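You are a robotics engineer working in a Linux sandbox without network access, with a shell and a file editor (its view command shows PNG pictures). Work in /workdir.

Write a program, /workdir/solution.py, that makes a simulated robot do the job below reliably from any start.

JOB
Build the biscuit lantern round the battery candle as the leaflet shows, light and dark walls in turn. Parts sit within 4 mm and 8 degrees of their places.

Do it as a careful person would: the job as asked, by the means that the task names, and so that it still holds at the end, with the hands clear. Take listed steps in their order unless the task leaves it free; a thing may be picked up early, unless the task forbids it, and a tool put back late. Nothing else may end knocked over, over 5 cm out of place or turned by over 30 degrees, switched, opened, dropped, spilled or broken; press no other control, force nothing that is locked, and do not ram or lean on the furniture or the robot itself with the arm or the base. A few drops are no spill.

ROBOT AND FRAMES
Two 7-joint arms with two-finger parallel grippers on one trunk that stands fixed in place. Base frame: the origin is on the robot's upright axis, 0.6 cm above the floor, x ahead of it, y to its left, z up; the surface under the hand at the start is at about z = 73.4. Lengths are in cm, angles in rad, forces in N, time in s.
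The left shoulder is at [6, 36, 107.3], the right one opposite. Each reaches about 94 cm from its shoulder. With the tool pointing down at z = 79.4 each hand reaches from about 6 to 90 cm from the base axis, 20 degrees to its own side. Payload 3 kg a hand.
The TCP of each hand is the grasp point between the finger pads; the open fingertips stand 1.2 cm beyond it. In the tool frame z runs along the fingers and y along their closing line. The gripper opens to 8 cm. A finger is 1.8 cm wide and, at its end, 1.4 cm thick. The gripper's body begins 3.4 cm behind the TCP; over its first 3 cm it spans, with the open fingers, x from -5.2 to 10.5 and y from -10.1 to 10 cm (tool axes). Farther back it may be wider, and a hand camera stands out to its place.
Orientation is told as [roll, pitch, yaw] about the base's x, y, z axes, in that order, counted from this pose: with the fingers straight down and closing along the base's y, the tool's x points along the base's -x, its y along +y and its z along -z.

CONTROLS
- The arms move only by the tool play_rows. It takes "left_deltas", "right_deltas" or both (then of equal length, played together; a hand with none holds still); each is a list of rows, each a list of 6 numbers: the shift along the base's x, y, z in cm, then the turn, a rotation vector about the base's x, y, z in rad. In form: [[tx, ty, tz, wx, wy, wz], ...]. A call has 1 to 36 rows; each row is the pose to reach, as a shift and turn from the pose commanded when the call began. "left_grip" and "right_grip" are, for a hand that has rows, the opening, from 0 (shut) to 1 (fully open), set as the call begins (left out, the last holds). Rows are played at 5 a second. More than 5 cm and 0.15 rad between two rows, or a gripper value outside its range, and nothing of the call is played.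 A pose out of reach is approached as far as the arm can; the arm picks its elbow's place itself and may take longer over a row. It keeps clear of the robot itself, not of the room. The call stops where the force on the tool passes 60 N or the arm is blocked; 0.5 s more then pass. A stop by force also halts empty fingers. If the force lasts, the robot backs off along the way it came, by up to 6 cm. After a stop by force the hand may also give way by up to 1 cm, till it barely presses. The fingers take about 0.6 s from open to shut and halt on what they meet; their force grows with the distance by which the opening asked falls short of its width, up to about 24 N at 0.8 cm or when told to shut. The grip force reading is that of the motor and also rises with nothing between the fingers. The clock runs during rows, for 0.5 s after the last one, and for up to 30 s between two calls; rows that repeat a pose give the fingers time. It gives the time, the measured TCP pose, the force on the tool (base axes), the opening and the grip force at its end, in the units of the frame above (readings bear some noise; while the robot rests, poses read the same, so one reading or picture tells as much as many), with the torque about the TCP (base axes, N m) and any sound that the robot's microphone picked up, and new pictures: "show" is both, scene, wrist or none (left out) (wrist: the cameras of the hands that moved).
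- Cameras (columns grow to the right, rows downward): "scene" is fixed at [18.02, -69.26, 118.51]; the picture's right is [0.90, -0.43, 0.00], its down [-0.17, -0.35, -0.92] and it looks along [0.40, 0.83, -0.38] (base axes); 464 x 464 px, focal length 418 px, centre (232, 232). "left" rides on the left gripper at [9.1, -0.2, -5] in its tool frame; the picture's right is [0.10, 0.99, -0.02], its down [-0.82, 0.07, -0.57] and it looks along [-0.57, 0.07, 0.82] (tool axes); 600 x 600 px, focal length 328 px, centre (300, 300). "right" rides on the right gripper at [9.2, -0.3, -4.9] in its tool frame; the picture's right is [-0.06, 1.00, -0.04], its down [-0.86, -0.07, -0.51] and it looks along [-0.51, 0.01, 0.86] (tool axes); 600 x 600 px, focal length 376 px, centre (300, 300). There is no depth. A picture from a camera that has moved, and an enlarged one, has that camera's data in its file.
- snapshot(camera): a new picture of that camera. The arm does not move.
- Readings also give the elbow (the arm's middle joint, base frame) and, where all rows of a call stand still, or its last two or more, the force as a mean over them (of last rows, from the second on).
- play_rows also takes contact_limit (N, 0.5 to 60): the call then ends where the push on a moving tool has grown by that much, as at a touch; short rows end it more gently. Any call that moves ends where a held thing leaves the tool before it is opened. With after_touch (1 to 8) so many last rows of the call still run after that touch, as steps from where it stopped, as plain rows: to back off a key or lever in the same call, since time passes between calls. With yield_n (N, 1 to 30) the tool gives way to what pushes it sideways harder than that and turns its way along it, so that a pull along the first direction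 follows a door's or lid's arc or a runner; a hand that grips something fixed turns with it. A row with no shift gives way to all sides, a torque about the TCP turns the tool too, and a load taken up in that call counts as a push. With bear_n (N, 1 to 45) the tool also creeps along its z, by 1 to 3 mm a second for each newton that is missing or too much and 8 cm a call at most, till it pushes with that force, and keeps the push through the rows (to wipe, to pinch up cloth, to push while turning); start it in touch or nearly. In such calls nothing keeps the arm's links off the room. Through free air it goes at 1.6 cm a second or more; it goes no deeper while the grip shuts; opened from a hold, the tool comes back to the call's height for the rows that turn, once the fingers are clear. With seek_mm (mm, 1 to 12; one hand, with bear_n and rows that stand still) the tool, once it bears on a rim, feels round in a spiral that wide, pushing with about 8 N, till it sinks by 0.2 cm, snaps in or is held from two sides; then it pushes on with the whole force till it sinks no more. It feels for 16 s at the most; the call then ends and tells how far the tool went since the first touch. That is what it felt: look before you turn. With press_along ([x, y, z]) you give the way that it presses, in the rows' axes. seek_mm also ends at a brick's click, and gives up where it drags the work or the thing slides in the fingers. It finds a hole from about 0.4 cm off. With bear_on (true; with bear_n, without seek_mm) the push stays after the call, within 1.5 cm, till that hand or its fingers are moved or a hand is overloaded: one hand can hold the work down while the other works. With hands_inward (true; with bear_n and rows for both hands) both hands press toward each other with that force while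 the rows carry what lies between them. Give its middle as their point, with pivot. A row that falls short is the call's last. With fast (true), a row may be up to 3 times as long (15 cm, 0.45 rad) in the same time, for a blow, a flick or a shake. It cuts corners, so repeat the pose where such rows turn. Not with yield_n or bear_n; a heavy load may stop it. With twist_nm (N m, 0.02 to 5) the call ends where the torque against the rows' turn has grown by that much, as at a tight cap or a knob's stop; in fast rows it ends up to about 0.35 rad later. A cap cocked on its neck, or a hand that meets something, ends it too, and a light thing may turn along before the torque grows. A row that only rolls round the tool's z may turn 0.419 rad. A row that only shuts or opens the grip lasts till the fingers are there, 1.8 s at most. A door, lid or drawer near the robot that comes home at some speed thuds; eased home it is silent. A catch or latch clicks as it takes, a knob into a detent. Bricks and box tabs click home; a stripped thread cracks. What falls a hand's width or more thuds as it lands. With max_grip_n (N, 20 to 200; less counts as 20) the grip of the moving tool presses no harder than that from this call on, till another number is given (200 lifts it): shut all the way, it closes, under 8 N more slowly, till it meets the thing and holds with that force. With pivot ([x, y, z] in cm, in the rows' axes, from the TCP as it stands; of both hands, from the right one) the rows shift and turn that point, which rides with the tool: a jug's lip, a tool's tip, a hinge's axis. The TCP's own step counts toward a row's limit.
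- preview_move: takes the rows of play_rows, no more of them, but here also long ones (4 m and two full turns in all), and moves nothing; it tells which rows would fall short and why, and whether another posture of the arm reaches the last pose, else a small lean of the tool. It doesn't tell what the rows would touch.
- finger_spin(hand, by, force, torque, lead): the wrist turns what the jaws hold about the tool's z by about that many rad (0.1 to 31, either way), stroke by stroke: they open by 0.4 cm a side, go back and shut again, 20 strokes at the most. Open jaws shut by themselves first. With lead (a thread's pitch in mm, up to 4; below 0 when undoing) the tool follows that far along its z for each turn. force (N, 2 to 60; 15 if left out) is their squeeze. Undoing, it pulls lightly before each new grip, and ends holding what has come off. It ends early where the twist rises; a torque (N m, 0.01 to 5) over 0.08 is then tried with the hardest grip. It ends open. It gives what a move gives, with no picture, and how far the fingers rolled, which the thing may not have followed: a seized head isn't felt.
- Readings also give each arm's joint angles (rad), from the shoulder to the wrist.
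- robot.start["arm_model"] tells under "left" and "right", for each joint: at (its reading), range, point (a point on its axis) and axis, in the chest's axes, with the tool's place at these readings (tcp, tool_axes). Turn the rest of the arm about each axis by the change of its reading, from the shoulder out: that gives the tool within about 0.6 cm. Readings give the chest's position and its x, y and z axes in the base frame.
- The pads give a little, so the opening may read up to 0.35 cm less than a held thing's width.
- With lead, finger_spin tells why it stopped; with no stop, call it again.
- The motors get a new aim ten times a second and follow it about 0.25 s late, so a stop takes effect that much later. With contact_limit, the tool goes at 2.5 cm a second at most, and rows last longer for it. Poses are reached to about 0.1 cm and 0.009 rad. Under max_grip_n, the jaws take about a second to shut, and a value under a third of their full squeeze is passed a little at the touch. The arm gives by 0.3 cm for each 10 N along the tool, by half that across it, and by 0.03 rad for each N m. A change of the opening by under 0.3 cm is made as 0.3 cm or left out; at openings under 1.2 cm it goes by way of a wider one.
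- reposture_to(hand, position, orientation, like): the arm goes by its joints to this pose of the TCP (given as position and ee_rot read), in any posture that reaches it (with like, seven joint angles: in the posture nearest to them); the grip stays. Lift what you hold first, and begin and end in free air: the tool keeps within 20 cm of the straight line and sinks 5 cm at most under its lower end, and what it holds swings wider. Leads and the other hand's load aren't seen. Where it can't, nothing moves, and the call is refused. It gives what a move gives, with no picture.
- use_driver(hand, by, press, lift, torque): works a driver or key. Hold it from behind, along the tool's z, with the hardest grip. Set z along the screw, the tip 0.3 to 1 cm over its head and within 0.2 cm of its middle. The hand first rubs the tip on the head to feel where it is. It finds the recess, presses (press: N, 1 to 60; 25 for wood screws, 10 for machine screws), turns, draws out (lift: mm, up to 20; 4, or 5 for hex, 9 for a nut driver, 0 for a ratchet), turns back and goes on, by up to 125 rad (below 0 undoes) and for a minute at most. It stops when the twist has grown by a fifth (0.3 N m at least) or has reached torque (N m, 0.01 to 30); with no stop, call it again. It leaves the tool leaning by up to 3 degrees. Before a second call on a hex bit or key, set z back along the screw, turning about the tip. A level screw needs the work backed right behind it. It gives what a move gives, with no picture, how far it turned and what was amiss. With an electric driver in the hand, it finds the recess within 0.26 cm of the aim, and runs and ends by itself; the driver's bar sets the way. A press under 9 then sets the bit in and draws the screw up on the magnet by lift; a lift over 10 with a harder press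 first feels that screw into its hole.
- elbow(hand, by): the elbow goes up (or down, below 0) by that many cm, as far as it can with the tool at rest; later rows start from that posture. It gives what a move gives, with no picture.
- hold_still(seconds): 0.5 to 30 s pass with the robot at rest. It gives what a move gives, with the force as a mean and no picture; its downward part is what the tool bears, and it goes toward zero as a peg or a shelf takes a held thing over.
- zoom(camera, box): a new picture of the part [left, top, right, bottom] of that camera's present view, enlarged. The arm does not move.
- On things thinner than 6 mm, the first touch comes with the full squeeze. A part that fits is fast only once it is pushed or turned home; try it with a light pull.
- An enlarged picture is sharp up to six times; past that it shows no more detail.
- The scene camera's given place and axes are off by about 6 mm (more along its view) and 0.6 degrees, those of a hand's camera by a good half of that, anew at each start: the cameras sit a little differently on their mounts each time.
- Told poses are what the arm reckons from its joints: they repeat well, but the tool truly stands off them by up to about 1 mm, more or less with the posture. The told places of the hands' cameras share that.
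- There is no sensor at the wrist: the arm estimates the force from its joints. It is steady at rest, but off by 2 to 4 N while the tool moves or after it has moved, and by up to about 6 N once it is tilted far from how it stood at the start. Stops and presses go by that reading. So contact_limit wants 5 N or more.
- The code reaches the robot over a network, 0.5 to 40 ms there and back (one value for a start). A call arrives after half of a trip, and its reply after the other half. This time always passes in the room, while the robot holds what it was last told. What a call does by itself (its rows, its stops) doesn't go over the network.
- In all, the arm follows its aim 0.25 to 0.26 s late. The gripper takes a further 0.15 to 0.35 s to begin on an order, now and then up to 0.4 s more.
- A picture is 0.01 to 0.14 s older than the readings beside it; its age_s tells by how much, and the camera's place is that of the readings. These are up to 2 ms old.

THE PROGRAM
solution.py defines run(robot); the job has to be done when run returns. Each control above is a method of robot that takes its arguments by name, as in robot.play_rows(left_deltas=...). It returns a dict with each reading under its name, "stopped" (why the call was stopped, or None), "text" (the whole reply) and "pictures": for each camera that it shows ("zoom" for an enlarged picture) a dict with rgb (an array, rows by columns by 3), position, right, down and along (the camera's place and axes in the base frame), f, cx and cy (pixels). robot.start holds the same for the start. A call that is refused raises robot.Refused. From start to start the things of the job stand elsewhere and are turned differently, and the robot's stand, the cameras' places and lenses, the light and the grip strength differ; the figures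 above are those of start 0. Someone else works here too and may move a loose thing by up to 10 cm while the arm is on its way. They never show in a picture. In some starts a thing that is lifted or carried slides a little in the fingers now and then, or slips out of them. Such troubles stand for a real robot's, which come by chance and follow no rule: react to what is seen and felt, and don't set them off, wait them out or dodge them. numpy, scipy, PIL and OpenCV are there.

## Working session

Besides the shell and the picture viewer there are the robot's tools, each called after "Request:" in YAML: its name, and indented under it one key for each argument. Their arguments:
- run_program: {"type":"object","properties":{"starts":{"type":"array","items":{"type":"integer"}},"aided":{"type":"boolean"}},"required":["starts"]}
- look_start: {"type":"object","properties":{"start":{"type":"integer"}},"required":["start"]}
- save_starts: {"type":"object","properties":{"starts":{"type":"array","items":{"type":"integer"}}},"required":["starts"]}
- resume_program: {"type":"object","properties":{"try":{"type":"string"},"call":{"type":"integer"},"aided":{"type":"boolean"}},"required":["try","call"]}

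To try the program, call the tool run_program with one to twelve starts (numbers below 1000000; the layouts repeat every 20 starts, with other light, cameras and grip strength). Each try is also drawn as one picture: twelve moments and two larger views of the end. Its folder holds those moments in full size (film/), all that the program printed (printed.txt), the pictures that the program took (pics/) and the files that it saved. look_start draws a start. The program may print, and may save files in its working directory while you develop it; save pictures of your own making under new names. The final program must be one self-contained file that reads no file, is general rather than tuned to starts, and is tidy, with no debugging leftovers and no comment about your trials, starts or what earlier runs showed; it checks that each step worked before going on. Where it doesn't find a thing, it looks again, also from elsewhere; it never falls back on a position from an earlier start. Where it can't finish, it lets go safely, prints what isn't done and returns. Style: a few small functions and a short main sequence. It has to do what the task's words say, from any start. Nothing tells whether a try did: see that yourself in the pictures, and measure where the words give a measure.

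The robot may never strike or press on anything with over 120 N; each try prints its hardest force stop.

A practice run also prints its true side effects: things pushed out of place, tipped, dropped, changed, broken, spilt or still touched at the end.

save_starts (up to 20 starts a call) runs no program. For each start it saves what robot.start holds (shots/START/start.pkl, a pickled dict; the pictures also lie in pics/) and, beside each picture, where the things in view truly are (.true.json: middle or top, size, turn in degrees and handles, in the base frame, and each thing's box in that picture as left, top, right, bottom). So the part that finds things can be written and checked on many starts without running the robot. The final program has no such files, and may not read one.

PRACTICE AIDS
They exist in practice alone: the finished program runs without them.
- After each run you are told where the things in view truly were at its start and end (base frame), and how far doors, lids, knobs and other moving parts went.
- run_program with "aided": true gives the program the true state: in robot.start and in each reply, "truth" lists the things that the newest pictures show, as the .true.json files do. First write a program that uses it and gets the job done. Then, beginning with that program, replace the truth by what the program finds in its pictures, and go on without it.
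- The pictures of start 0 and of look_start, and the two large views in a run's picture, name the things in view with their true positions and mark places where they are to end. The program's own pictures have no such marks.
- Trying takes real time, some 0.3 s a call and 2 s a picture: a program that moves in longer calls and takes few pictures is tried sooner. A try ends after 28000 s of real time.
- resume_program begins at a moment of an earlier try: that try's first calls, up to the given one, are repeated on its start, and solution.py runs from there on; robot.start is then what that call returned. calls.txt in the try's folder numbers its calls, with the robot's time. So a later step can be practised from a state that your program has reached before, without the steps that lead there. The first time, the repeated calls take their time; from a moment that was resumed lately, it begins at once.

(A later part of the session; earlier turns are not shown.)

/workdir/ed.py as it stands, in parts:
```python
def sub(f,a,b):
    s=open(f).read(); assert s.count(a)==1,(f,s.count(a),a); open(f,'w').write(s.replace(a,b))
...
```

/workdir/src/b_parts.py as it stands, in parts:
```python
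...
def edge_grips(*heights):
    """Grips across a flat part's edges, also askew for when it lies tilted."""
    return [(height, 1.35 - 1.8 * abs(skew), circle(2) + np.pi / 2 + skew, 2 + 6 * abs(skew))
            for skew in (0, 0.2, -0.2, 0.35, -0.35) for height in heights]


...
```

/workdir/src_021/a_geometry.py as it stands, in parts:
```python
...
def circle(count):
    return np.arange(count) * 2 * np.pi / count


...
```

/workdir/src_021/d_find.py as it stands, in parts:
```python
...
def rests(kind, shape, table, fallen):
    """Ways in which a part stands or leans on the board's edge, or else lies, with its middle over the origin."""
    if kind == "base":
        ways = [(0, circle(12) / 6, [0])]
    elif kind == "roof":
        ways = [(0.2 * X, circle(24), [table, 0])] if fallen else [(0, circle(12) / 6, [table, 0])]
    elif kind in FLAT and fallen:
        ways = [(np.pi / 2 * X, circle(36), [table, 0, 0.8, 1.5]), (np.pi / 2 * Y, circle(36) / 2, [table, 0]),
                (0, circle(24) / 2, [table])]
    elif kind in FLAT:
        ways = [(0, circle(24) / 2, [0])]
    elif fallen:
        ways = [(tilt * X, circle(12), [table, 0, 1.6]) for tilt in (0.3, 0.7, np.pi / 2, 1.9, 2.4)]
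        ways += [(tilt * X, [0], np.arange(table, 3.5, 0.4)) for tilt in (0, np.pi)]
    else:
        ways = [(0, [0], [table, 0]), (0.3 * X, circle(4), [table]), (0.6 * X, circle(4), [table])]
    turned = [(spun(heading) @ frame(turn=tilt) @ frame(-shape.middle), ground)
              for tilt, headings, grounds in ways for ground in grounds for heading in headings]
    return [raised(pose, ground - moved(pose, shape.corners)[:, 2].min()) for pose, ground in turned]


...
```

```bash
cd /workdir && cat src/g_bench.py src/h_plan.py
```

```text
# ---------------------------------------------------------------- what stands where

STILL, LEANING = np.diag([0.1, 0.1, 0.04, 0.01, 0.01, 0.03]), np.diag([0.25, 0.25, 0.15, 0.1, 0.1, 0.08])
SLIDING = np.diag([0.2, 0.2, 0.02, 0.001, 0.001, 0.03])
LANDMARKS = {"base": SLIDING, "roof": np.diag([0.2, 0.2, 0.03, 0.004, 0.004, 0.03])}


class Bench:
    """The two arms, the board, the parts that lie loose or are built in, and what was seen beside the board."""

    def __init__(self, arms):
        place, shape = seek_base(arms), Shape(*SOLIDS["base"])
        sightings = [seen for arm in arms[::-1] for seen in sight_all_round(arm, shape, place)]
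        self.board, self.scale = true_up(arms, sightings)
        self.shapes = {kind: Shape(*[solid * self.scale for solid in solids]) for kind, solids in SOLIDS.items()}
        self.holders, self.base = self.thing("holders", self.board), self.thing("base", self.board)
        self.arms, self.built, self.loose = arms, [self.base], []
        self.surveys, self.unsure, self.clutter = 0, False, np.zeros((0, 3))
        self.failed_grips, self.vain_looks = [], []

    def thing(self, kind, pose):
        return Thing(kind, self.shapes[kind], pose)

    def without(self, *things):
        return [thing for thing in [self.holders] + self.built + self.loose if thing not in things]

    def missing(self):
        return list((Counter(STEPS) - Counter(thing.kind for thing in self.without())).elements())

    def wants(self, part):
        """Whether such a part is still missing, and it neither floats beside the board nor lies in a known thing."""
        corners = moved(inv(self.board) @ part.pose, part.shape.corners)
        afloat = self.beyond(corners.mean(axis=0)).max() > 2.5 and corners[:, 2].min() > -0.6
        return part.kind in self.missing() and not afloat and not any(overlap(part, thing) for thing in self.without())

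    def sway(self):
        """How far the mouth of the roof's tube stands off the base's axis."""
        roof = next((thing for thing in self.built if thing.kind == "roof"), self.base)
        return ((roof.pose - self.base.pose) @ [0, 0, TUBE * self.scale, 1])[:3] * [1, 1, 0]

    def beyond(self, places):
        """How far places, in the board's frame, lie beyond its front or rear edge, and beyond its sides."""
        return abs(places[..., :2] - BOARD_MIDDLE * self.scale) - BOARD_HALF * self.scale

    def screens(self, thing):
        """Triangles of the neighbours that may hide the thing."""
        return [moved(near.pose, near.shape.triangles) for near in self.without(thing)
                if norm(near.middle - thing.middle) < near.shape.radius + 14]

    def check_round(self, part, view):
        """Make sure that the loose parts round this one, as far as the view shows them, stand where they were seen."""
        for other in [other for other in self.loose if 0 < norm(other.middle - part.middle) < 18]:
            screens, points = self.screens(other), moved(other.pose, other.shape.points[::20])
            covered = hidden(view.pose[:3, 3], points, np.vstack(view.screens + screens))
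            in_view = np.mean(view.shows(view.project(points)) & ~covered) > 0.6
            if in_view and fit(other.shape, other.pose, [view], LEANING, screens)[1] < 0.35:
                self.loose.remove(other)
                self.detect([view], [])
                raise Trouble(f"the {other.kind} has moved")

    def refit(self, thing, views, give, tries=1, least=0.42):
        """Put the thing's model where the views show it; gives how well they do, or 0 if they do not."""
        rng, screens, quality = np.random.default_rng(0), self.screens(thing), -1
        for attempt in range(tries):
            spread = max(1, attempt / 8)
            start = nudged(thing.pose, give @ rng.normal(0, 1.5 * spread * (attempt > 0), 6))
            found = fit(thing.shape, start, views, give * np.sqrt(spread), screens)
            if found[1] > max(quality + 0.02 * spread, 0.58 * (spread > 1.5) - 0.01):
                pose, quality = found
            if quality > max(0.7 - 0.01 * attempt, 0.58):
                break
        colour = likeness(thing.kind, thing.shape, pose, views)
        if quality < (least if colour > 0.1 else 0.6):
            return 0
        change = pose @ inv(thing.pose)
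        for rider in self.built[self.built.index(thing):] if thing in self.built else [thing]:
            rider.pose = change @ rider.pose
        return quality * (colour + 1e-3) ** 0.3

    def weigh(self, part, views, tries):
        """How well the nearest views show the part: a tall one as it stands, or else, with more tries, leaning."""
        near = sorted(views, key=lambda view: (not view.shows(view.project(part.middle)),
                                               norm(view.pose[:3, 3] - part.middle)))[:4]
        upright = part.pose[2, 2] > 0.999 and part.shape.radius > 3.2
        merit = self.refit(part, near, 1.5 * SLIDING) if upright else 0
        if not upright or merit < 0.5 and tries > 1:
            merit = self.refit(part, near, LEANING, tries) or merit
        if part.kind in WALLS:
            part.kind = max(WALLS, key=lambda kind: likeness(kind, part.shape, part.pose, near))
        return merit

    def detect(self, views, guesses):
        """Add the missing parts that the views show clearly to the loose ones; gives those that are in doubt."""
        sheets, known = Survey(views, self.board), list(self.loose)
        tried = [(self.weigh(part, views, tries=6), 0.3, part) for part in guesses]
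        for fallen in False, True:
            for kind, count in Counter(self.missing()).items():
                poses = rests(kind, self.shapes[kind], -BOARD_THICKNESS * self.scale, fallen)
                for score, pose in sheets.peaks(kind, self.shapes[kind], poses, 3 + 3 * count):
                    part = self.thing(kind, pose)
                    tried.append((self.weigh(part, views, tries=1), score, part))
            self.loose = list(known)
            for merit, _, part in sorted(tried, key=lambda entry: -entry[0]):
                if merit > (0.4 if part.pose[2, 2] > 0.85 else 0.55) and self.wants(part):
                    self.loose.append(part)
        return [part for *_, part in sorted(tried, key=lambda entry: -entry[0] - entry[1])]


def overlap(part, thing):
    """Whether much of the part lies inside the thing."""
    points, skin = moved(inv(thing.pose) @ part.pose, part.shape.points[::10]), thing.shape.skin
    distance, nearest = cKDTree(skin[:, :3]).query(points)
    outward = np.sum((points - skin[nearest, :3]) * skin[nearest, 3:6], axis=1)
    inside = (distance < 1) & (outward < 0.3 * distance - 0.15)
    centred = norm(part.middle - thing.middle) < 0.5 and thing.kind != "roof"
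    return centred or np.mean(inside) > 0.08 or np.mean(distance < 0.25) > 0.55


class Relief:
    """Height of the bench at each place: near to what it is, padded, and wide of all that may stand off the board."""
    CELL, HALF = 0.2, 300

    def __init__(self, bench, things):
        self.board = bench.board
        self.places = (np.indices((2 * self.HALF,) * 2).transpose(1, 2, 0) - self.HALF) * self.CELL
        beyond = bench.beyond(self.places)
        self.outside = beyond.max(axis=2)
        ground = np.where(self.outside < 0.2, 0, -BOARD_THICKNESS * bench.scale)
        tops = np.full(ground.shape, -9.0)
        np.maximum.at(tops, *self.cells(bench.clutter - 0.4 * Z))
        tops = ndimage.maximum_filter(tops, 5)
        for thing in things:
            np.maximum.at(tops, *self.cells(moved(thing.pose, thing.shape.points)))
        behind = np.interp(beyond[..., 0] * (self.places[..., 0] > 0), [1, 6, 8], [-1.4, 6, 27])
        beside = np.where(beyond[..., 1] > 2.5, 8.5, -9)
        self.near = np.maximum(ground + 0.1, ndimage.maximum_filter(tops, 3) + 0.2)
        self.padded = np.maximum(ground, ndimage.maximum_filter(tops, 11) + 0.6)
        self.wide = np.max([self.padded, behind, beside], axis=0)

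    def cells(self, points):
        x, y, z = np.moveaxis(moved(inv(self.board), points), -1, 0)
        return tuple(np.clip(a / self.CELL + self.HALF + 0.5, 0, 2 * self.HALF - 1).astype(int) for a in (x, y)), z

    def rise(self, points):
        """How far the points have to rise to be well clear of everything."""
        cells, height = self.cells(points)
        return (self.wide[cells] - height).max(axis=-1)

    def strain(self, poses, points):
        """How far the points have to rise, in each pose, to be just clear, and how awkward the pose is then."""
        cells, height = self.cells(moved(poses, points))
        rise = (self.near[cells] - height).max(axis=1, initial=0)
        crowding = sum(np.sqrt(np.clip(level[cells] - height - rise[:, None], 0, 1).mean(axis=1))
                       for level in (self.padded, self.wide))
        return rise, 0.5 * rise + 2 * crowding + 1.2 * np.arccos(np.clip(-poses[:, 2, 2], -1, 1))

    def reached(self, arm, poses):
        """Which poses the arm reaches with its forearm clear."""
        reached, _, joints = arm.solve(poses)
        cells, height = self.cells(arm.forearm(joints))
        return reached & (height > self.padded[cells]).all(axis=1)

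    def free_spots(self, radius):
        """Poses, in the board's frame, at the most open places on its front half."""
        room = np.minimum(ndimage.distance_transform_edt(self.near < 0.5) * self.CELL, 1 - self.outside)
        room = room * (self.places[..., 0] < 0)
        room = (room * (room == ndimage.maximum_filter(room, 25))).ravel()
        spots = []
        for index in np.argsort(-room)[:200]:
            place = np.r_[self.places.reshape(-1, 2)[index], 0]
            if room[index] >= min(room.max(), radius + 2) and all(norm(place - spot) > 4 for spot in spots):
                spots.append(place)
        return frame(spots[:4])


# ---------------------------------------------------------------- planning

PITCHES = np.unique(np.outer(np.radians([0, 10, 20, 28, 36, 45, 55, 70, 90]), [1, -1]))
OPENING, LETTING_GO = 1.0, 0.6


@dataclass
class Site:
    """Where a part is to go: poses on the thing that bears it, how deep it goes in, how far it may slide home."""
    bearer: Thing
    seats: np.ndarray
    depth: float = 0.0
    slide: float = 0.1

    def holds(self, part):
        """Whether the part sits in one of the seats."""
        middle = frame(part.shape.middle)
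        misses = inv(self.bearer.pose @ self.seats @ middle) @ part.pose @ middle
        return np.any((norm(misses[:, :3, 3], axis=1) < 0.35) & (abs(turn_of(misses)) < [0.1, 0.1, 0.132]).all(axis=1))


def site_for(bench, kind):
    offset, headings, depth, slide = SEATS[kind]
    seats = spun(headings) @ frame(offset * bench.scale)
    if kind in FLAT:
        seats = np.vstack([seats @ spun(np.pi / 2), seats @ spun(-np.pi / 2)])
    taken = [inv(bench.base.pose) @ thing.pose for thing in bench.built if thing.kind == kind]
    free = [all(norm((seat - pose)[:3, 3]) > 2 for pose in taken) for seat in seats]
    return Site(bench.base, seats[free], depth * bench.scale, slide)


def rest_sites(bench, part):
    """Open places on the board for setting the part down, upright or lying, the better way first."""
    relief, sites = Relief(bench, bench.without(*[arm.held for arm in bench.arms])), []
    spots, headings = relief.free_spots(part.shape.radius), spun(circle(12))
    lying = headings @ max(spun(np.pi / 2, X) @ spun(circle(FLAT.get(part.kind, 48))),
                           key=lambda way: way[2, :3] @ part.pose[2, :3])
    for ways in [lying, headings] if part.kind == "crescent" else [headings, lying]:
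        slide = 0.6 if part.kind not in FLAT else 0.1 if ways is headings else 1.5
        ways = ways @ frame(-part.shape.middle)
        seats = spots[:, None] @ raised(ways, -moved(ways, part.shape.corners)[..., 2].min(axis=1))
        sites.append(Site(bench.holders, seats.reshape(-1, 4, 4), slide=slide))
    return sites


def width_of(part, tool):
    """Width of the part, where it is gripped, along the jaws' closing line; a slight slant does not count."""
    corners = part.shape.corners[part.shape.corners[:, 2] > (2 * DECK if part.kind == "roof" else -1)]
    line = tool[:3, 1] @ part.pose[:3, :3]
    return np.ptp(corners @ unit(line * (abs(line) > 0.15)))


def best_ending(arm, relief, site, holds, costs, width):
    """(Cost, index of the hold, seat) of the easiest way to bring a part so held to one of the site's seats."""
    ends = site.bearer.pose @ site.seats[:, None] @ inv(holds)
    rise, cost = np.swapaxes([relief.strain(tools, arm.points(width + LETTING_GO)) for tools in ends], 0, 1)
    cost = cost + costs + 0.08 * abs(arm.split(ends)[..., 6] - arm.bearing(ends[..., :3, 3]))
    options = np.argwhere((rise <= site.slide) & (ends[..., 2, 2] < -0.35))
    options = options[np.argsort(cost[tuple(options.T)])]
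    for first in range(0, len(options), 200):
        batch = options[first:first + 200]
        for seat, hold in batch[relief.reached(arm, ends[tuple(batch.T)])]:
            return cost[seat, hold], hold, site.seats[seat]
    return np.inf, None, None


def plan(bench, part, site, ignored=()):
    """(Cost, arm, tool pose for the grip, seat) of the easiest way to take the part to the site, or None."""
    relief, routes = Relief(bench, bench.without(part, *ignored)), []
    for (height, slack, headings, awkward), arm in itertools.product(GRIPS[part.kind], bench.arms):
        if awkward and any(route[0] < awkward for route in routes):
            break
        tools = part.pose @ frame(height * bench.scale * Z) @ spun(headings)[:, None] @ DOWN @ spun(PITCHES, Y)
        tools = tools[(tools[..., 2, 2] < -0.5) & (abs(tools[..., 2, 1]) < 0.25)]
        if len(tools) == 0 or arm.sign * part.middle[1] < -22:
            continue
        width = width_of(part, tools[0])
        rise, costs = relief.strain(tools, arm.points(width + OPENING))
        tools = raised(tools, rise)
        costs += 0.08 * abs(arm.split(tools)[:, 6] - arm.bearing(part.middle)) - 0.01 * arm.sign * part.middle[1]
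        costs += abs(tools[:, 2, 1]) + awkward
        for failed in bench.failed_grips:
            costs += 3 * (norm((tools - failed)[:, :3, 3], axis=1) < 2) * (abs(tools[:, :3, 1] @ failed[:3, 1]) > 0.9)
        roomy = moved(inv(tools) @ part.pose, part.shape.corners)[..., 2].min(axis=-1) > -2.7
        free = roomy & (rise <= slack) & relief.reached(arm, tools)
        if free.any():
            cost, index, seat = best_ending(arm, relief, site, inv(tools[free]) @ part.pose, costs[free], width)
            routes += [(cost, arm, tools[free][index], seat)] * (index is not None)
    return min(routes, key=lambda route: route[0], default=None)


def plan_ahead(bench, part, site, later):
    """As plan, but to a seat from which the part can be taken on to one of the later sites, if there are any."""
    site = copy.copy(site)
    while len(site.seats) and (route := plan(bench, part, site)):
        parked = bench.thing(part.kind, site.bearer.pose @ route[3])
        if not later or any(plan(bench, parked, onward, [part]) for onward in later):
            return route
        site.seats = site.seats[norm(site.seats - route[3], axis=(1, 2)) > 0.72]
    return None


def blocker(bench, part, site):
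    """One of the fewest loose neighbours without which the part could be taken to the site, or None."""
    near = [other for other in bench.loose if 0 < norm(other.middle - part.middle) < 14]
    near.sort(key=lambda other: norm(other.middle - part.middle))
    for count in 1, 2, 3:
        for others in itertools.combinations(near[:5], count):
            if plan(bench, part, site, others):
                return others[0]
    return None


def hemmed_in(bench, part):
    """Whether the part would be hard to take at its turn, with the lantern's walls and roof standing by then."""
    future, earlier = copy.copy(bench), STEPS[:STEPS.index(part.kind)]
    future.built, future.loose = [bench.base], [other for other in bench.loose if other.kind not in earlier]
    for kind in earlier:
        site = site_for(future, kind)
        future.built.append(bench.thing(kind, site.bearer.pose @ site.seats[0]))
    route = plan(future, part, site_for(future, part.kind), future.loose)
    return route is None or route[0] > 2.2


def outlook(bench, arm, part, end, hold):
    """Pose from which the other arm, well clear of this one, best sees the part on its way into the seat."""
    watcher, pose = arm.other, raised(end, 2) @ hold
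    target, points = moved(pose, [part.shape.middle])[0], moved(pose, part.shape.edges[::8, 0])
    headings = watcher.sign * np.radians(np.arange(-95, 40, 15))
    turned = (spun(headings)[:, None] @ spun([-0.45, -0.7], Y)).reshape(-1, 4, 4)
    poses = np.vstack([watcher.facing(target, turned, distance) for distance in (36, 43, 50, 58)] + [[watcher.home]])
    reached, limbs, _ = watcher.solve(poses)
    worker = arm.solve(arm.path([arm.aim, raised(end, 12), end], 4))[1].reshape(-1, 3)
    apart = cKDTree(worker).query(np.concatenate([limbs, (2 * limbs + limbs[-1]) / 3], axis=1))[0].min(axis=1)
    walls = [moved(thing.pose, thing.shape.triangles) for thing in bench.without(part) if thing.kind in WALLS]
    screens = np.vstack([arm.screen(end, width_of(part, part.pose @ inv(hold))) + 2 * Z] + walls)
    eyes, own = (poses @ watcher.mount)[:, :3, 3], unit((end @ arm.mount)[:3, 3] - target)
    worth = np.array([np.mean(~hidden(eye, points, screens)) for eye in eyes]) + 0.05
    worth *= (0.3 + norm(np.cross(unit(eyes - target), own), axis=1)) / np.sqrt(norm(eyes - target, axis=1))
    if part.kind in FLAT:
        worth *= 0.1 + abs(unit(eyes - target) @ end[:3, 1])
    worth *= reached & (apart > 19) & (poses[:, 2, 3] > bench.board[2, 3] + 22)
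    return poses[np.argmax(worth[:-1])] if worth[:-1].any() else watcher.home
```

```bash
cd /workdir && cat src/i_job.py; cat dev/log.py dev/inject.py; cat ed.py
```

```text
# ---------------------------------------------------------------- looking

def travel(bench, arm, goal, gap=None):
    """Take the hand, and what it holds, over everything on the bench to above the goal."""
    points = arm.points(max(arm.gap, gap or 0))
    if arm.held:
        points = np.vstack([points, moved(arm.hold, arm.held.shape.points[::3])])
    way = arm.path([arm.aim, arm.aim, goal], 1.5)
    swept = np.concatenate([moved(way, points), arm.forearm(arm.solve(way)[2])], axis=1)
    height = np.max(way[:, 2, 3] + Relief(bench, bench.without(arm.held)).rise(swept)) + (3.5 if arm.held else 1.5)
    start, end = (raised(pose, max(0, height - pose[2, 3])) for pose in (arm.aim, goal))
    arm.move(start, start, start, end, end, pace=3, gap=gap)


def look_round(bench, target, headings, distance, radius=None):
    """Views of the target from these sides, taken by the nearer arm."""
    arm = min(bench.arms, key=lambda arm: norm(arm.shoulder - target))
    arm.other.park()
    if abs(arm.joints[2]) > 0.7:
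        arm.park()
    views = []
    for heading in headings:
        travel(bench, arm, arm.vantage(target, arm.bearing(target) + arm.sign * heading, distance), gap=8)
        views.append(arm.picture(target, radius) if radius else arm.picture())
    return views


def survey(bench, guesses=()):
    """Find the loose parts: look over the whole board, each time from other places, then closely at doubtful ones."""
    views, turn, outward = [], 0.45 * np.sin(2.0 * bench.surveys), 4 * (bench.surveys % 3)
    bench.surveys += 1
    for arm in sorted(bench.arms, key=lambda arm: -norm(arm.aim - arm.home)):
        arm.other.park()
        for x, y, heading in (-4, 3, 0), (-10, 22, 0), (-12, 20, -1.57), (8, 18, -1.57):
            target = moved(bench.board, [[x, (y + outward) * arm.sign, 0]])[0]
            arm.play([arm.vantage(target, (heading + turn) * arm.sign, 37)] * 2, pace=4)
            views.append(arm.picture())
    if len(bench.built) == 1 and not bench.refit(bench.base, views[::4], SLIDING):
        base = bench.base
        base.pose = Survey(views, bench.board).peaks("base", base.shape, rests("base", base.shape, 0, False), 1)[0][1]
        bench.refit(base, views[::4], 2 * SLIDING, tries=4)
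    guesses, bench.loose = bench.loose + list(guesses), []
    doubts = (part for part in bench.detect(views, guesses)
              if bench.wants(part) and all(norm(part.middle - spot) > 2.5 for spot in bench.vain_looks[-9:]))
    for part in itertools.islice(doubts, 5):
        spot, count = part.middle, len(bench.loose)
        bench.detect(look_round(bench, spot, (1.2, 0, -1.5), 30, part.shape.radius + 4), [part])
        bench.vain_looks += [spot] * (len(bench.loose) == count)


def inspect(bench, part):
    """Fit the part's model to views from close by; near a side of the board, also see what stands beside it."""
    place = moved(inv(bench.board), [part.middle])[0]
    if place[2] < 3.6 and bench.beyond(place)[1] > -7:
        ground = part.middle - place[2] * Z
        points = level_outlines(look_round(bench, ground, (1.5, 0, -1.5, -3), 36), ground)
        keep = bench.beyond(moved(inv(bench.board), points))[:, 1] > 1.2
        for thing in bench.loose:
            keep &= cKDTree(moved(thing.pose, thing.shape.points) / [1, 1, 2]).query(points / [1, 1, 2])[0] > 1
        bench.clutter = points[keep]
    views = look_round(bench, part.middle, (-1.5, 0), 26, part.shape.radius + 2)
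    if not bench.refit(part, views, LEANING, tries=6, least=0.5):
        raise Trouble(f"the {part.kind} is not where it was seen")
    if part.kind in WALLS and part.pose[2, 2] < 0.99 and upside_down(part, bench.scale, views):
        part.pose = part.pose @ frame(2 * part.shape.middle, np.pi * Y)
    return views


# ---------------------------------------------------------------- handling

def pick(bench, arm, part, tool, views):
    """Check from just above that the part is still there, take it and lift it."""
    hold, width = inv(tool) @ part.pose, width_of(part, tool)
    above = moved(part.pose, part.shape.corners)[:, 2].max() + 2.5 - tool[2, 3]
    if width < 1:
        arm.poise(width)
    bench.failed_grips.append(tool)
    arm.move(raised(tool, above), raised(tool, above), pace=0.45, contact_limit=9)
    view = arm.picture()
    if not bench.refit(part, [view], STILL) or not bench.refit(part, views + [view], STILL):
        raise Trouble(f"the {part.kind} has moved")
    bench.check_round(part, view)
    tool = frame((part.pose @ inv(hold) - tool)[:3, 3] * [1, 1, 0]) @ tool
    arm.move(tool, tool, pace=0.35, contact_limit=9)
    if not arm.pinch(width, once=part.pose[2, 2] > 0.9 and (part.kind == "crescent" or part.kind in FLAT and width > 1)):
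        arm.jaws(width + OPENING)
        raise Trouble(f"the grip on the {part.kind} failed")
    bench.failed_grips.pop()
    arm.held, arm.hold = part, inv(arm.pose) @ part.pose
    arm.move(raised(tool, 2.5), pace=0.6)


def watch(bench, arm, part, site):
    """Views of the part from both hands. Over the lantern they are made to agree on it, and it is fitted to them."""
    def track(thing, views):
        if not bench.refit(thing, views, LANDMARKS[thing.kind], tries=24, least=0.33):
            raise Trouble(f"the {thing.kind} is not where it was seen")
        return thing.pose[:3, 3]

    far = bench.base.middle if site.depth else part.middle
    own, other = arm.picture(), arm.other.picture((part.middle + far) / 2, norm(part.middle - far) / 2 + 7)
    marks = [thing for thing in bench.built if site.depth and thing.kind in LANDMARKS]
    if marks:
        error = track(marks[-1], [other]) - track(marks[-1], [own])
        other.pose = frame(-error * (norm(error) < 0.5)) @ other.pose
    for thing in marks:
        track(thing, [own, other])
    return [own, other]


def locate(bench, arm, site):
    """See how the part lies in the fingers."""
    part = arm.held
    if not arm.grips():
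        raise Trouble(f"the {part.kind} has slipped out of the fingers")
    axes, lever = arm.pose[:3, :3], part.pose[:3, 3] - arm.pose[:3, 3]
    rock = 0.05 if part.kind in FLAT and arm.gap > 1 else 0.015
    give = np.block([[axes, np.cross(axes.T, lever).T], [0 * axes, axes]]) * [0.25, 0.06, 0.3, rock, 0.06, rock]
    if not bench.refit(part, watch(bench, arm, part, site), give, tries=50):
        raise Trouble(f"the {part.kind} does not show in the fingers")
    arm.hold = inv(arm.pose) @ part.pose


def place(bench, arm, site, seat):
    """Line the held part up over the seat, lower it, and let go once the cameras show that it has gone in.

    A part that sits on the roof's tube first draws the roof back to the middle of the walls."""
    def tool(height):
        return frame(height * Z + bench.sway() * bool(site.depth)) @ site.bearer.pose @ seat @ inv(arm.hold)

    part = arm.held
    travel(bench, arm, tool(site.depth + 1))
    locate(bench, arm, site)
    for _ in range(4):
        arm.move(tool((arm.pose - tool(0))[2, 3]), tool(site.depth + 0.8), tool(site.depth + 0.8), pace=1)
        locate(bench, arm, site)
        if not site.depth:
            bench.check_round(part, arm.picture())
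        short = Relief(bench, bench.without(part)).strain(tool(0)[None], arm.points(arm.gap + LETTING_GO))[0][0]
        arm.move(tool(site.depth + 0.35), pace=0.3)
        arm.play([tool(short - 0.05)] * 2, pace=0.2, contact_limit=8)
        locate(bench, arm, site)
        if (arm.pose - tool(short))[2, 3] < 0.25 and norm((arm.pose - tool(short)) @ arm.hold[:, 3]) < 0.6:
            if site.depth and norm(bench.sway()) > 0.15:
                arm.play([frame(-bench.sway() - 0.05 * unit(bench.sway())) @ arm.aim] * 2, pace=0.1, contact_limit=8)
            return let_go(arm)
        arm.move(raised(arm.aim, (tool(site.depth + 0.8) - arm.aim)[2, 3]), pace=0.5)
    raise Trouble(f"the {part.kind} does not go into its seat")


def let_go(arm):
    part, arm.held = arm.held, None
    arm.jaws(width_of(part, arm.pose) + LETTING_GO)
    above = moved(part.pose, part.shape.corners)[:, 2].max() + 2.5 - arm.aim[2, 3]
    arm.move(arm.aim, raised(arm.aim, above), raised(arm.aim, above), pace=0.6)


def seated(bench, arm, part, site, seat):
    """Whether the cameras show the part, let go, in its seat."""
    views = watch(bench, arm, part, site)
    part.pose = site.bearer.pose @ seat
    return bench.refit(part, views, 1.5 * STILL, tries=4) and site.holds(part)


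def carry(bench, part, site, route, views):
    """Take the part to the site with one arm while the other one watches."""
    _, arm, tool, seat = route
    arm.other.park()
    travel(bench, arm, tool, gap=width_of(part, tool) + OPENING)
    hold = inv(tool) @ part.pose
    arm.other.play([outlook(bench, arm, part, raised(site.bearer.pose @ seat @ inv(hold), site.depth), hold)], 4, gap=8)
    pick(bench, arm, part, tool, views)
    place(bench, arm, site, seat)
    if not seated(bench, arm, part, site, seat):
        raise Trouble(f"the {part.kind} does not sit right")
    travel(bench, arm, arm.aim)


def advance(bench, part, site=None, depth=0):
    """Bring the part to the site, or else it or a neighbour that is in the way aside; gives whether it is there."""
    views = inspect(bench, part)
    if site and site.holds(part):
        return True
    goals = [site] * bool(site) + rest_sites(bench, part)
    for goal, later in [(goal, goals[:i]) for i, goal in enumerate(goals)] + [(goal, []) for goal in goals[1:]]:
        route = plan_ahead(bench, part, goal, later)
        if route:
            carry(bench, part, goal, route, views)
            return goal is site
        neighbour = depth < 2 and not plan(bench, part, goal) and blocker(bench, part, goal)
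        if neighbour:
            return advance(bench, neighbour, depth=depth + 1)
    raise Trouble(f"the {part.kind} cannot be gripped where it is")


def stand_back(bench):
    """Set down what a hand still holds and lift both hands clear."""
    for arm in bench.arms:
        if arm.held and not arm.grips():
            arm.held = None
        arm.play([raised(arm.aim, 2)] * 2, pace=0.6)
        for site in rest_sites(bench, arm.held) if arm.held else []:
            site.slide = 2.0
            seat = best_ending(arm, Relief(bench, bench.without(arm.held)), site, arm.hold[None], 0, arm.gap)[2]
            if seat is not None:
                goal = bench.board @ seat @ inv(arm.hold)
                arm.other.park()
                travel(bench, arm, goal)
                arm.play([goal], pace=0.3, contact_limit=8)
                let_go(arm)
                break
        travel(bench, arm, arm.aim)


# ---------------------------------------------------------------- the job

def make_room(bench, kind):
    """Set the part aside, while it can still be reached, if the lantern would hem it in; gives whether it is free."""
    hemmed = [part for part in bench.loose if part.kind == kind and hemmed_in(bench, part)]
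    return not hemmed or advance(bench, hemmed[0])


def add(bench, kind):
    """Take the easiest part of this kind a step toward its seat; gives whether it is built in."""
    site, parts = site_for(bench, kind), [part for part in bench.loose if part.kind == kind]
    if not parts:
        raise Trouble(f"no {kind} was found")
    part = min(parts, key=lambda part: -99 if site.holds(part) else (plan(bench, part, site) or [99])[0])
    if advance(bench, part, site):
        bench.loose.remove(part)
        bench.built.append(part)
    return part in bench.built


def persist(bench, step, kind, tries):
    """Repeat the step till it is done, standing back and looking afresh after any trouble; gives whether it is done."""
    for _ in range(tries):
        try:
            if bench.unsure:
                stand_back(bench)
                seats = bench.base.pose @ site_for(bench, kind).seats[:STEPS.count(kind) * (step is add)]
                survey(bench, [bench.thing(kind, seat) for seat in seats])
            bench.unsure = False
            if step(bench, kind):
                return True
        except Trouble as trouble:
            bench.unsure = True
            print(f"Trouble: {trouble}")
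    return False


def run(robot):
    left, right = arms = [Arm(robot, "left"), Arm(robot, "right")]
    left.other, right.other = right, left
    steps = list(STEPS)
    try:
        bench = Bench(arms)
        while bench.missing() and bench.surveys < 3:
            survey(bench)
        for kind in "roof", "large ring", "small ring", "dome":
            persist(bench, make_room, kind, tries=3)
        while steps and persist(bench, add, steps[0], tries=12):
            steps.pop(0)
        stand_back(bench)
    except (Trouble, robot.Refused) as trouble:
        print(f"Trouble: {trouble}")
    for arm in arms:
        arm.park()
    print(f"Not done: {', '.join(steps)}." if steps else "The lantern is built.")


# ======== development harness
import pickle,time,traceback
np.set_printoptions(precision=2,suppress=True,linewidth=200)
_J=[];_o=[None];_T=[0];_n=[0];_R=[];_V=[];_last=[None];_np=[0]
def L(*a): print(f'{_T[0]:6.1f} c{_n[0]}',*a,file=_o[0],flush=True)
def tw(T): x=twist_of(T);return '['+' '.join(f'{v:.2f}' for v in x[:3])+' | '+' '.join(f'{v:.1f}' for v in np.degrees(x[3:]))+']'
class Spy:
    def __init__(s,r): s.r=r;s.start=r.start;s.Refused=r.Refused
    def __getattr__(s,n):
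        def f(**k):
            d=getattr(s.r,n)(**k);_n[0]+=1;_T[0]=d.get('time_s',_T[0])
            if 'time_s' in d: _last[0]=d
            snd=[l for l in d['text'].split('\n') if 'sound' in l.lower() or 'thud' in l.lower()]
            if max(d.get('left_finger_force',0),d.get('right_finger_force',0))>6.5 and max(_J[-1][4]['left_finger_force'],_J[-1][4]['right_finger_force'])<6.5: L('SQUEEZE',[d[a+b] for a in('left','right') for b in('_finger_gap','_finger_force')])
            if 'time_s' in d: _J.append((_n[0],d['time_s'],n,{q:v for q,v in k.items() if 'deltas' not in q},{q:v for q,v in d.items() if q[:4] in('left','righ')}))
            if n=='reposture_to': L('REPOSTURE',k['hand'],_J[-2][4][k['hand']+'_joint angles'],d[k['hand']+'_joint angles'],d['stopped'])
            if snd: L('SOUND',snd)
            return d
        return f
def wrap(owner,name,after=None,before=None):
    get=(lambda:owner[name]) if isinstance(owner,dict) else (lambda:getattr(owner,name));f=get()
    def g(*a,**k):
        b=before(*a,**k) if before else None
        r=f(*a,**k)
        if after: after(r,b,*a,**k)
        return r
    if isinstance(owner,dict): owner[name]=g
    else: setattr(owner,name,g)
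G=globals();_fits=[]
def _pic(v,b,arm,*a):
    v.id=len(_V);_V.append(dict(call=_n[0],side=arm.side,pose=v.pose,f=v.f,cx=v.centre[0]+.5,cy=v.centre[1]+.5,white=v.white,screens=[s.astype(np.float32) for s in v.screens],jpg=cv2.imencode('.jpg',v.rgb[...,::-1].astype(np.uint8),[1,97,cv2.IMWRITE_JPEG_SAMPLING_FACTOR,cv2.IMWRITE_JPEG_SAMPLING_FACTOR_444])[1]))
wrap(Arm,'picture',_pic)
wrap(G,'fit',lambda r,b,*a,**k:_fits.append(r))
wrap(G,'likeness',lambda r,b,kind,shape,pose,*a:_fits.append((pose,r)))
def _rb(bench,t,*a,**k): _fits.clear();return t.pose,[(x.kind,x.pose) for x in bench.without(t)]
def _ra(r,b,bench,t,views,give,*a,**k):
    if t not in bench.without(): return
    pose=_fits[-1][0];q=max(f[1] for f in _fits[:-1])
    _R.append(dict(kind=t.kind,before=b[0],after=pose,others=b[1],views=[v.id for v in views],give=give,r=r,q=q))
    d=frame(t.shape.middle);D=np.eye(4);D[:3,:3]=pose[:3,:3]@b[0][:3,:3].T;D[:3,3]=(pose@d-b[0]@d)[:3,3]
    L(f'   fit#{len(_R)-1} {t.kind} q{q:.2f} col{_fits[-1][1]:.2f} n{len(_fits)-1}',tw(D),'' if r else 'FAIL')
wrap(Bench,'refit',_ra,_rb)
def _play(r,b,arm,goals,pace,gap=None,**k):
    if r or k: L('  play',arm.side,k,'miss',tw(inv(goals[-1])@arm.pose),'gap',arm.gap,arm.squeeze,'F',np.array(_last[0][arm.side+'_wrist_force']),r or '')
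    if r: L('  TEXT',[l for l in _last[0]['text'].split('\n') if l[:5] not in('left_','time_','chest') and l[:6]!='right_'],arm.split(arm.pose),_last[0][arm.side+'_joint angles'])
wrap(Arm,'play_once',_play)
def _plan(r,b,bench,part,site,*a):
    if not r: return L('plan',part.kind,None,f'{time.process_time()-b:.1f}s')
    c,arm,tool,seat=r;L('plan',part.kind,f'cost {c:.2f}',arm.side,arm.split(tool),arm.split(site.bearer.pose@seat@inv(part.pose)@tool),f'{time.process_time()-b:.1f}s')
wrap(G,'plan',_plan,lambda *a:time.process_time())
def _det(r,b,bench,views,guesses):
    _R.append(dict(kind='survey',views=[v.id for v in views],others=[(x.kind,x.pose) for x in bench.without()],built=[(x.kind,x.pose) for x in bench.built],known=b[0],guesses=b[1]))
    L(f'survey#{len(_R)-1}',[(p.kind[:5],*p.middle.round(1).tolist(),int(np.degrees(np.arccos(min(1,p.pose[2,2]))))) for p in bench.loose[len(b[0]):]]+[(len(views),)],'MISSING' if bench.missing() else '',bench.missing())
wrap(Bench,'detect',_det,lambda b,v,g:([(x.kind,x.pose) for x in b.loose],[(x.kind,x.pose) for x in g]))
wrap(G,'level_outlines',lambda r,b,views,m:(_R.append(dict(kind='scan',views=[v.id for v in views],target=m,points=r.astype(np.float32))),L(f'scan#{len(_R)-1}',len(r))))
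wrap(G,'upside_down',lambda r,b,*a:L('UPSIDE_DOWN',r))
wrap(G,'locate',lambda r,b,bench,arm,*a,**k:L('  slip',tw(arm.hold@inv(b))),lambda bench,arm,*a,**k:arm.hold)
wrap(G,'seated',lambda r,b,bench,arm,part,site,seat:L('SEATED' if r else 'NOT SEATED',part.kind,tw(inv(site.bearer.pose@seat)@part.pose)))
wrap(Arm,'feel',lambda r,b,arm,*a:L('  feel',arm.gap,round(r,1)))
wrap(Arm,'pinch',lambda r,b,arm,w,once:L('PINCH',f'{w:.2f}',arm.gap,arm.squeeze,r,f'{_T[0]-b:.0f}s'),lambda *a,**k:_T[0])
_B=[]
wrap(Bench,'__init__',lambda r,b,s,*a:(_B.append(s),L('base',tw(s.board),s.scale,[a.white for a in s.arms])))
wrap(Trouble,'__init__',lambda r,b,s,*a:L('TROUBLE',*a))
_run=run
def run(robot):
    _o[0]=open('log.txt','w');t0=time.time()
    try: _run(Spy(robot))
    except Exception: print(traceback.format_exc()[-900:])
    pickle.dump(dict(J=_J,R=_R,V=_V,s=_B[0].scale if _B else 1,board=_B[0].board if _B else None),open('log.pkl','wb'))
    L('real',time.time()-t0,'cpu',time.process_time())
_DROPS={(69.1,-3.2):(5,'edge'),(63.1,-1.2):(3,'edge'),(69.8,3.8):(6,'drop'),(58.8,14.4):(11,'drop'),(69.5,-2.8):(2,'drop'),(64.3,7.3):(1,'drop'),(74.1,16.0):(12,'drop')}
def _drop(r,b,bench,arm,part,tool,views):
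    for xy,(n,how) in list(_DROPS.items()):
        if norm(bench.board[:2,3]-xy)<.7 and len(bench.built)==n:
            del _DROPS[xy];L('INJECT DROP',part.kind,how)
            if how=='edge':
                arm.other.park()
                P=bench.board@Relief(bench,bench.without(part)).free_spots(6)[0]@spun(np.pi/2)@spun(.62,Y)
                P=raised(P,bench.board[2,3]+.15-moved(P,part.shape.corners)[:,2].min())
                g=min([P@inv(arm.hold),P@spun(np.pi)@inv(arm.hold)],key=lambda g:not arm.solve(g[None])[0][0])
                travel(bench,arm,g);arm.move(g,g,pace=.6)
                arm.jaws(1.6);arm.move(raised(g,6),pace=.6);arm.jaws(.9)
            else: arm.move(raised(tool,3.5)@spun(-.15,X),pace=1);arm.jaws(arm.gap+.9);arm.move(raised(tool,8),pace=1);arm.jaws(arm.gap-.6)
            raise Trouble('injected')
wrap(G,'pick',_drop)
def sub(f,a,b):
    s=open(f).read(); assert s.count(a)==1,(f,s.count(a),a); open(f,'w').write(s.replace(a,b))
def between(f,a,b,new):
    s=open(f).read(); i=s.index(a); j=s.index(b,i+1) if b else len(s); open(f,'w').write(s[:i]+new+s[j:])
```

```bash
cd /workdir && cat t41.py t52.py && python3 - <<'E'
from ed import *
sub('src/b_parts.py','1.35 - 1.8 * abs(skew)','1.5 - 1.8 * abs(skew)')
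sub('src/d_find.py','''                (0, circle(24) / 2, [table])]
''','''                (0, circle(24) / 2, [table])] + [(tilt * X, circle(24), [0]) for tilt in (0.4, 0.7, 1.0, 1.3)]
''')
E
./build.sh dev/log.py && time OMP_NUM_THREADS=1 python3 t41.py 21:606 24 25
```

```text
from show import *
from t9 import fake
d=openrun(*sys.argv.pop(1).split(":"))
def setup(n):
    r=d['R'][n];b=fake(dict(B=d['board'],s=d['s'],SH=d['SH']))
    b.built=[b.thing(k,T) for k,T in r['built']];b.base=b.built[0]
    b.loose=[b.thing(k,T) for k,T in r['known']]
    return b,[d['view'](i) for i in r['views']],[b.thing(k,T) for k,T in r['guesses']]
for n in map(int,sys.argv[1:]):
    b,V,G=setup(n);t0=time.time();b.detect(V,G)
    print(n,[(p.kind[:5],*p.middle.round(1).tolist(),int(np.degrees(np.arccos(min(1,p.pose[2,2]))))) for p in b.loose],b.missing(),time.time()-t0)
    pickle.dump([(p.kind,p.pose) for p in b.loose],open(f'v/l405_{n}.pkl','wb'))
# t52.py RUN:START fit# : why no plan
from show import *
from t9 import fake
def state(a,n):
    d=openrun(*a.split(':'));b=fake(dict(B=d['board'],s=d['s'],SH=d['SH']));r=d['R'][n]
    T=[b.thing(k,T) for k,T in r['others'][1:]];p=b.thing(r['kind'],r['after'])
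    b.built=[t for t in T if norm((t.middle-b.board[:3,3])[:2])<6];b.base=b.built[0];b.loose=[t for t in T if t not in b.built]+[p]
    if p.kind in WALLS and p.pose[2,2]<.99 and upside_down(p,b.scale,[d['view'](i) for i in r['views']]): p.pose=p.pose @ frame(2 * p.shape.middle, np.pi * Y)
    return b,p
if __name__=='__main__':
    b,p=state(sys.argv[1],int(sys.argv[2]));rel=Relief(b,b.without(p))
    print(p.middle,p.pose[:3,2],moved(inv(b.board)@p.pose,p.shape.corners)[:,2].min())
    for arm in b.arms:
      for height,slack,headings,aw in GRIPS[p.kind][:8]:
        tools = p.pose @ frame(height * b.scale * Z) @ spun(headings)[:, None] @ DOWN @ spun(PITCHES, Y)
        roomy = moved(inv(tools) @ p.pose, p.shape.corners)[..., 2].min(axis=-1) > -3.3
        tools = tools[roomy & (tools[..., 2, 2] < -0.5) & (abs(tools[..., 2, 1]) < 0.25)]
        if not len(tools): continue
        w=width_of(p,tools[0]);rise,c=rel.strain(tools,arm.points(w+OPENING))
        print(arm.side,height,rise.round(2),rel.reached(arm,raised(tools,rise))*1)
24 [('small', 50.8, -25.0, 76.2, 29), ('roof', 77.6, -29.3, 79.1, 0), ('large', 84.4, -14.7, 76.7, 2), ('dome', 72.5, -17.3, 77.1, 4), ('star ', 74.3, 12.7, 80.2, 0), ('cresc', 54.4, -29.2, 79.0, 0), ('arch ', 57.0, 12.3, 80.3, 0), ('arch ', 57.1, 20.0, 80.2, 0), ('star ', 65.1, 10.0, 80.2, 0), ('arch ', 66.0, 20.8, 80.1, 8)] ['star wall'] 18.489771842956543
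25 [('small', 50.8, -25.0, 76.3, 28), ('roof', 77.6, -29.3, 79.1, 0), ('dome', 72.5, -17.3, 77.1, 4), ('large', 84.5, -14.7, 76.7, 2), ('cresc', 54.4, -29.2, 79.0, 0), ('star ', 74.3, 12.7, 80.2, 0), ('arch ', 57.1, 20.0, 80.1, 0), ('star ', 65.1, 10.0, 80.1, 0), ('arch ', 57.0, 12.3, 80.2, 0), ('arch ', 66.0, 20.8, 80.0, 8)] ['star wall'] 4.200697183609009
real	0m23.798s
user	0m23.854s
sys	0m0.385s
```

```bash
cd /workdir && grep -n "survey#\|TROUBLE\|INJECT" runs/021_start606/log.txt | cut -c1-260 | head -20; python3 show.py 21:606 24 25; ls runs/021_start606; grep -i "star" runs/021_start606/*.txt | grep -v log.txt | head
```

```text
3:  88.8 c52 survey#1 [('small', 50.8, -25.0, 76.3, 27), ('roof', 77.5, -29.3, 79.1, 0), ('large', 84.5, -14.7, 76.5, 2), ('dome', 72.5, -17.4, 77.0, 2), ('arch ', 57.0, 12.4, 80.2, 0), ('candl', 82.7, -4.1, 77.7, 2), ('star ', 65.0, 10.0, 80.2, 0), ('arch ', 
53: 198.0 c122 INJECT DROP star wall drop
54: 202.5 c126 TROUBLE injected
57: 249.0 c161 survey#24 [('small', 50.8, -25.0, 76.3, 28), ('roof', 77.6, -29.3, 79.1, 0), ('dome', 72.5, -17.3, 77.1, 4), ('large', 84.5, -14.7, 76.7, 2), ('cresc', 54.4, -29.2, 79.0, 0), ('star ', 74.3, 12.7, 80.2, 0), ('arch ', 57.1, 20.0, 80.1, 0), ('star
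58: 285.1 c169 survey#25 [(3,)] MISSING ['star wall']
60: 305.3 c178 survey#26 [(3,)] MISSING ['star wall']
62: 326.4 c187 survey#27 [(3,)] MISSING ['star wall']
64: 347.5 c196 survey#28 [(3,)] MISSING ['star wall']
66: 367.6 c205 survey#29 [(3,)] MISSING ['star wall']
130: 473.3 c279 TROUBLE no star wall was found
131: 506.5 c303 survey#68 [('small', 50.8, -25.0, 76.3, 27), ('roof', 77.5, -29.3, 79.1, 0), ('large', 84.5, -14.7, 76.6, 2), ('dome', 72.5, -17.3, 77.0, 2), ('arch ', 57.1, 12.4, 80.2, 0), ('cresc', 54.3, -29.2, 78.9, 0), ('arch ', 57.1, 20.0, 80.1, 0), ('arc
132: 534.0 c309 survey#69 [(3,)] MISSING ['star wall']
133: 548.9 c315 survey#70 [(3,)] MISSING ['star wall']
134: 563.9 c321 survey#71 [(3,)] MISSING ['star wall']
135: 583.0 c329 survey#72 [(3,)] MISSING ['star wall']
136: 598.2 c335 survey#73 [('star ', 69.5, 2.1, 79.1, 0), (3,)]  []
149: 607.7 c339 TROUBLE the star wall cannot be gripped where it is
150: 644.8 c363 survey#75 [('small', 50.8, -25.0, 76.3, 27), ('dome', 72.6, -17.4, 77.1, 2), ('arch ', 57.1, 19.9, 80.2, 0), ('roof', 77.5, -29.3, 79.1, 0), ('large', 84.5, -14.7, 76.6, 2), ('cresc', 54.3, -29.2, 78.9, 0), ('arch ', 57.1, 12.3, 80.2, 0), ('arc
151: 670.2 c369 survey#76 [(3,)] MISSING ['star wall']
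152: 684.5 c375 survey#77 [(3,)] MISSING ['star wall']
calls.txt
film
film.png
log.pkl
log.txt
pics
printed.txt
solution.py
runs/021_start606/printed.txt:Trouble: no star wall was found
runs/021_start606/printed.txt:Trouble: the star wall cannot be gripped where it is
runs/021_start606/printed.txt:Trouble: no star wall was found
runs/021_start606/printed.txt:Trouble: no star wall was found
runs/021_start606/printed.txt:Trouble: no star wall was found
runs/021_start606/printed.txt:Trouble: no star wall was found
runs/021_start606/printed.txt:Trouble: no star wall was found
runs/021_start606/printed.txt:Trouble: no star wall was found
runs/021_start606/printed.txt:Trouble: no star wall was found
runs/021_start606/printed.txt:Trouble: no star wall was found
```

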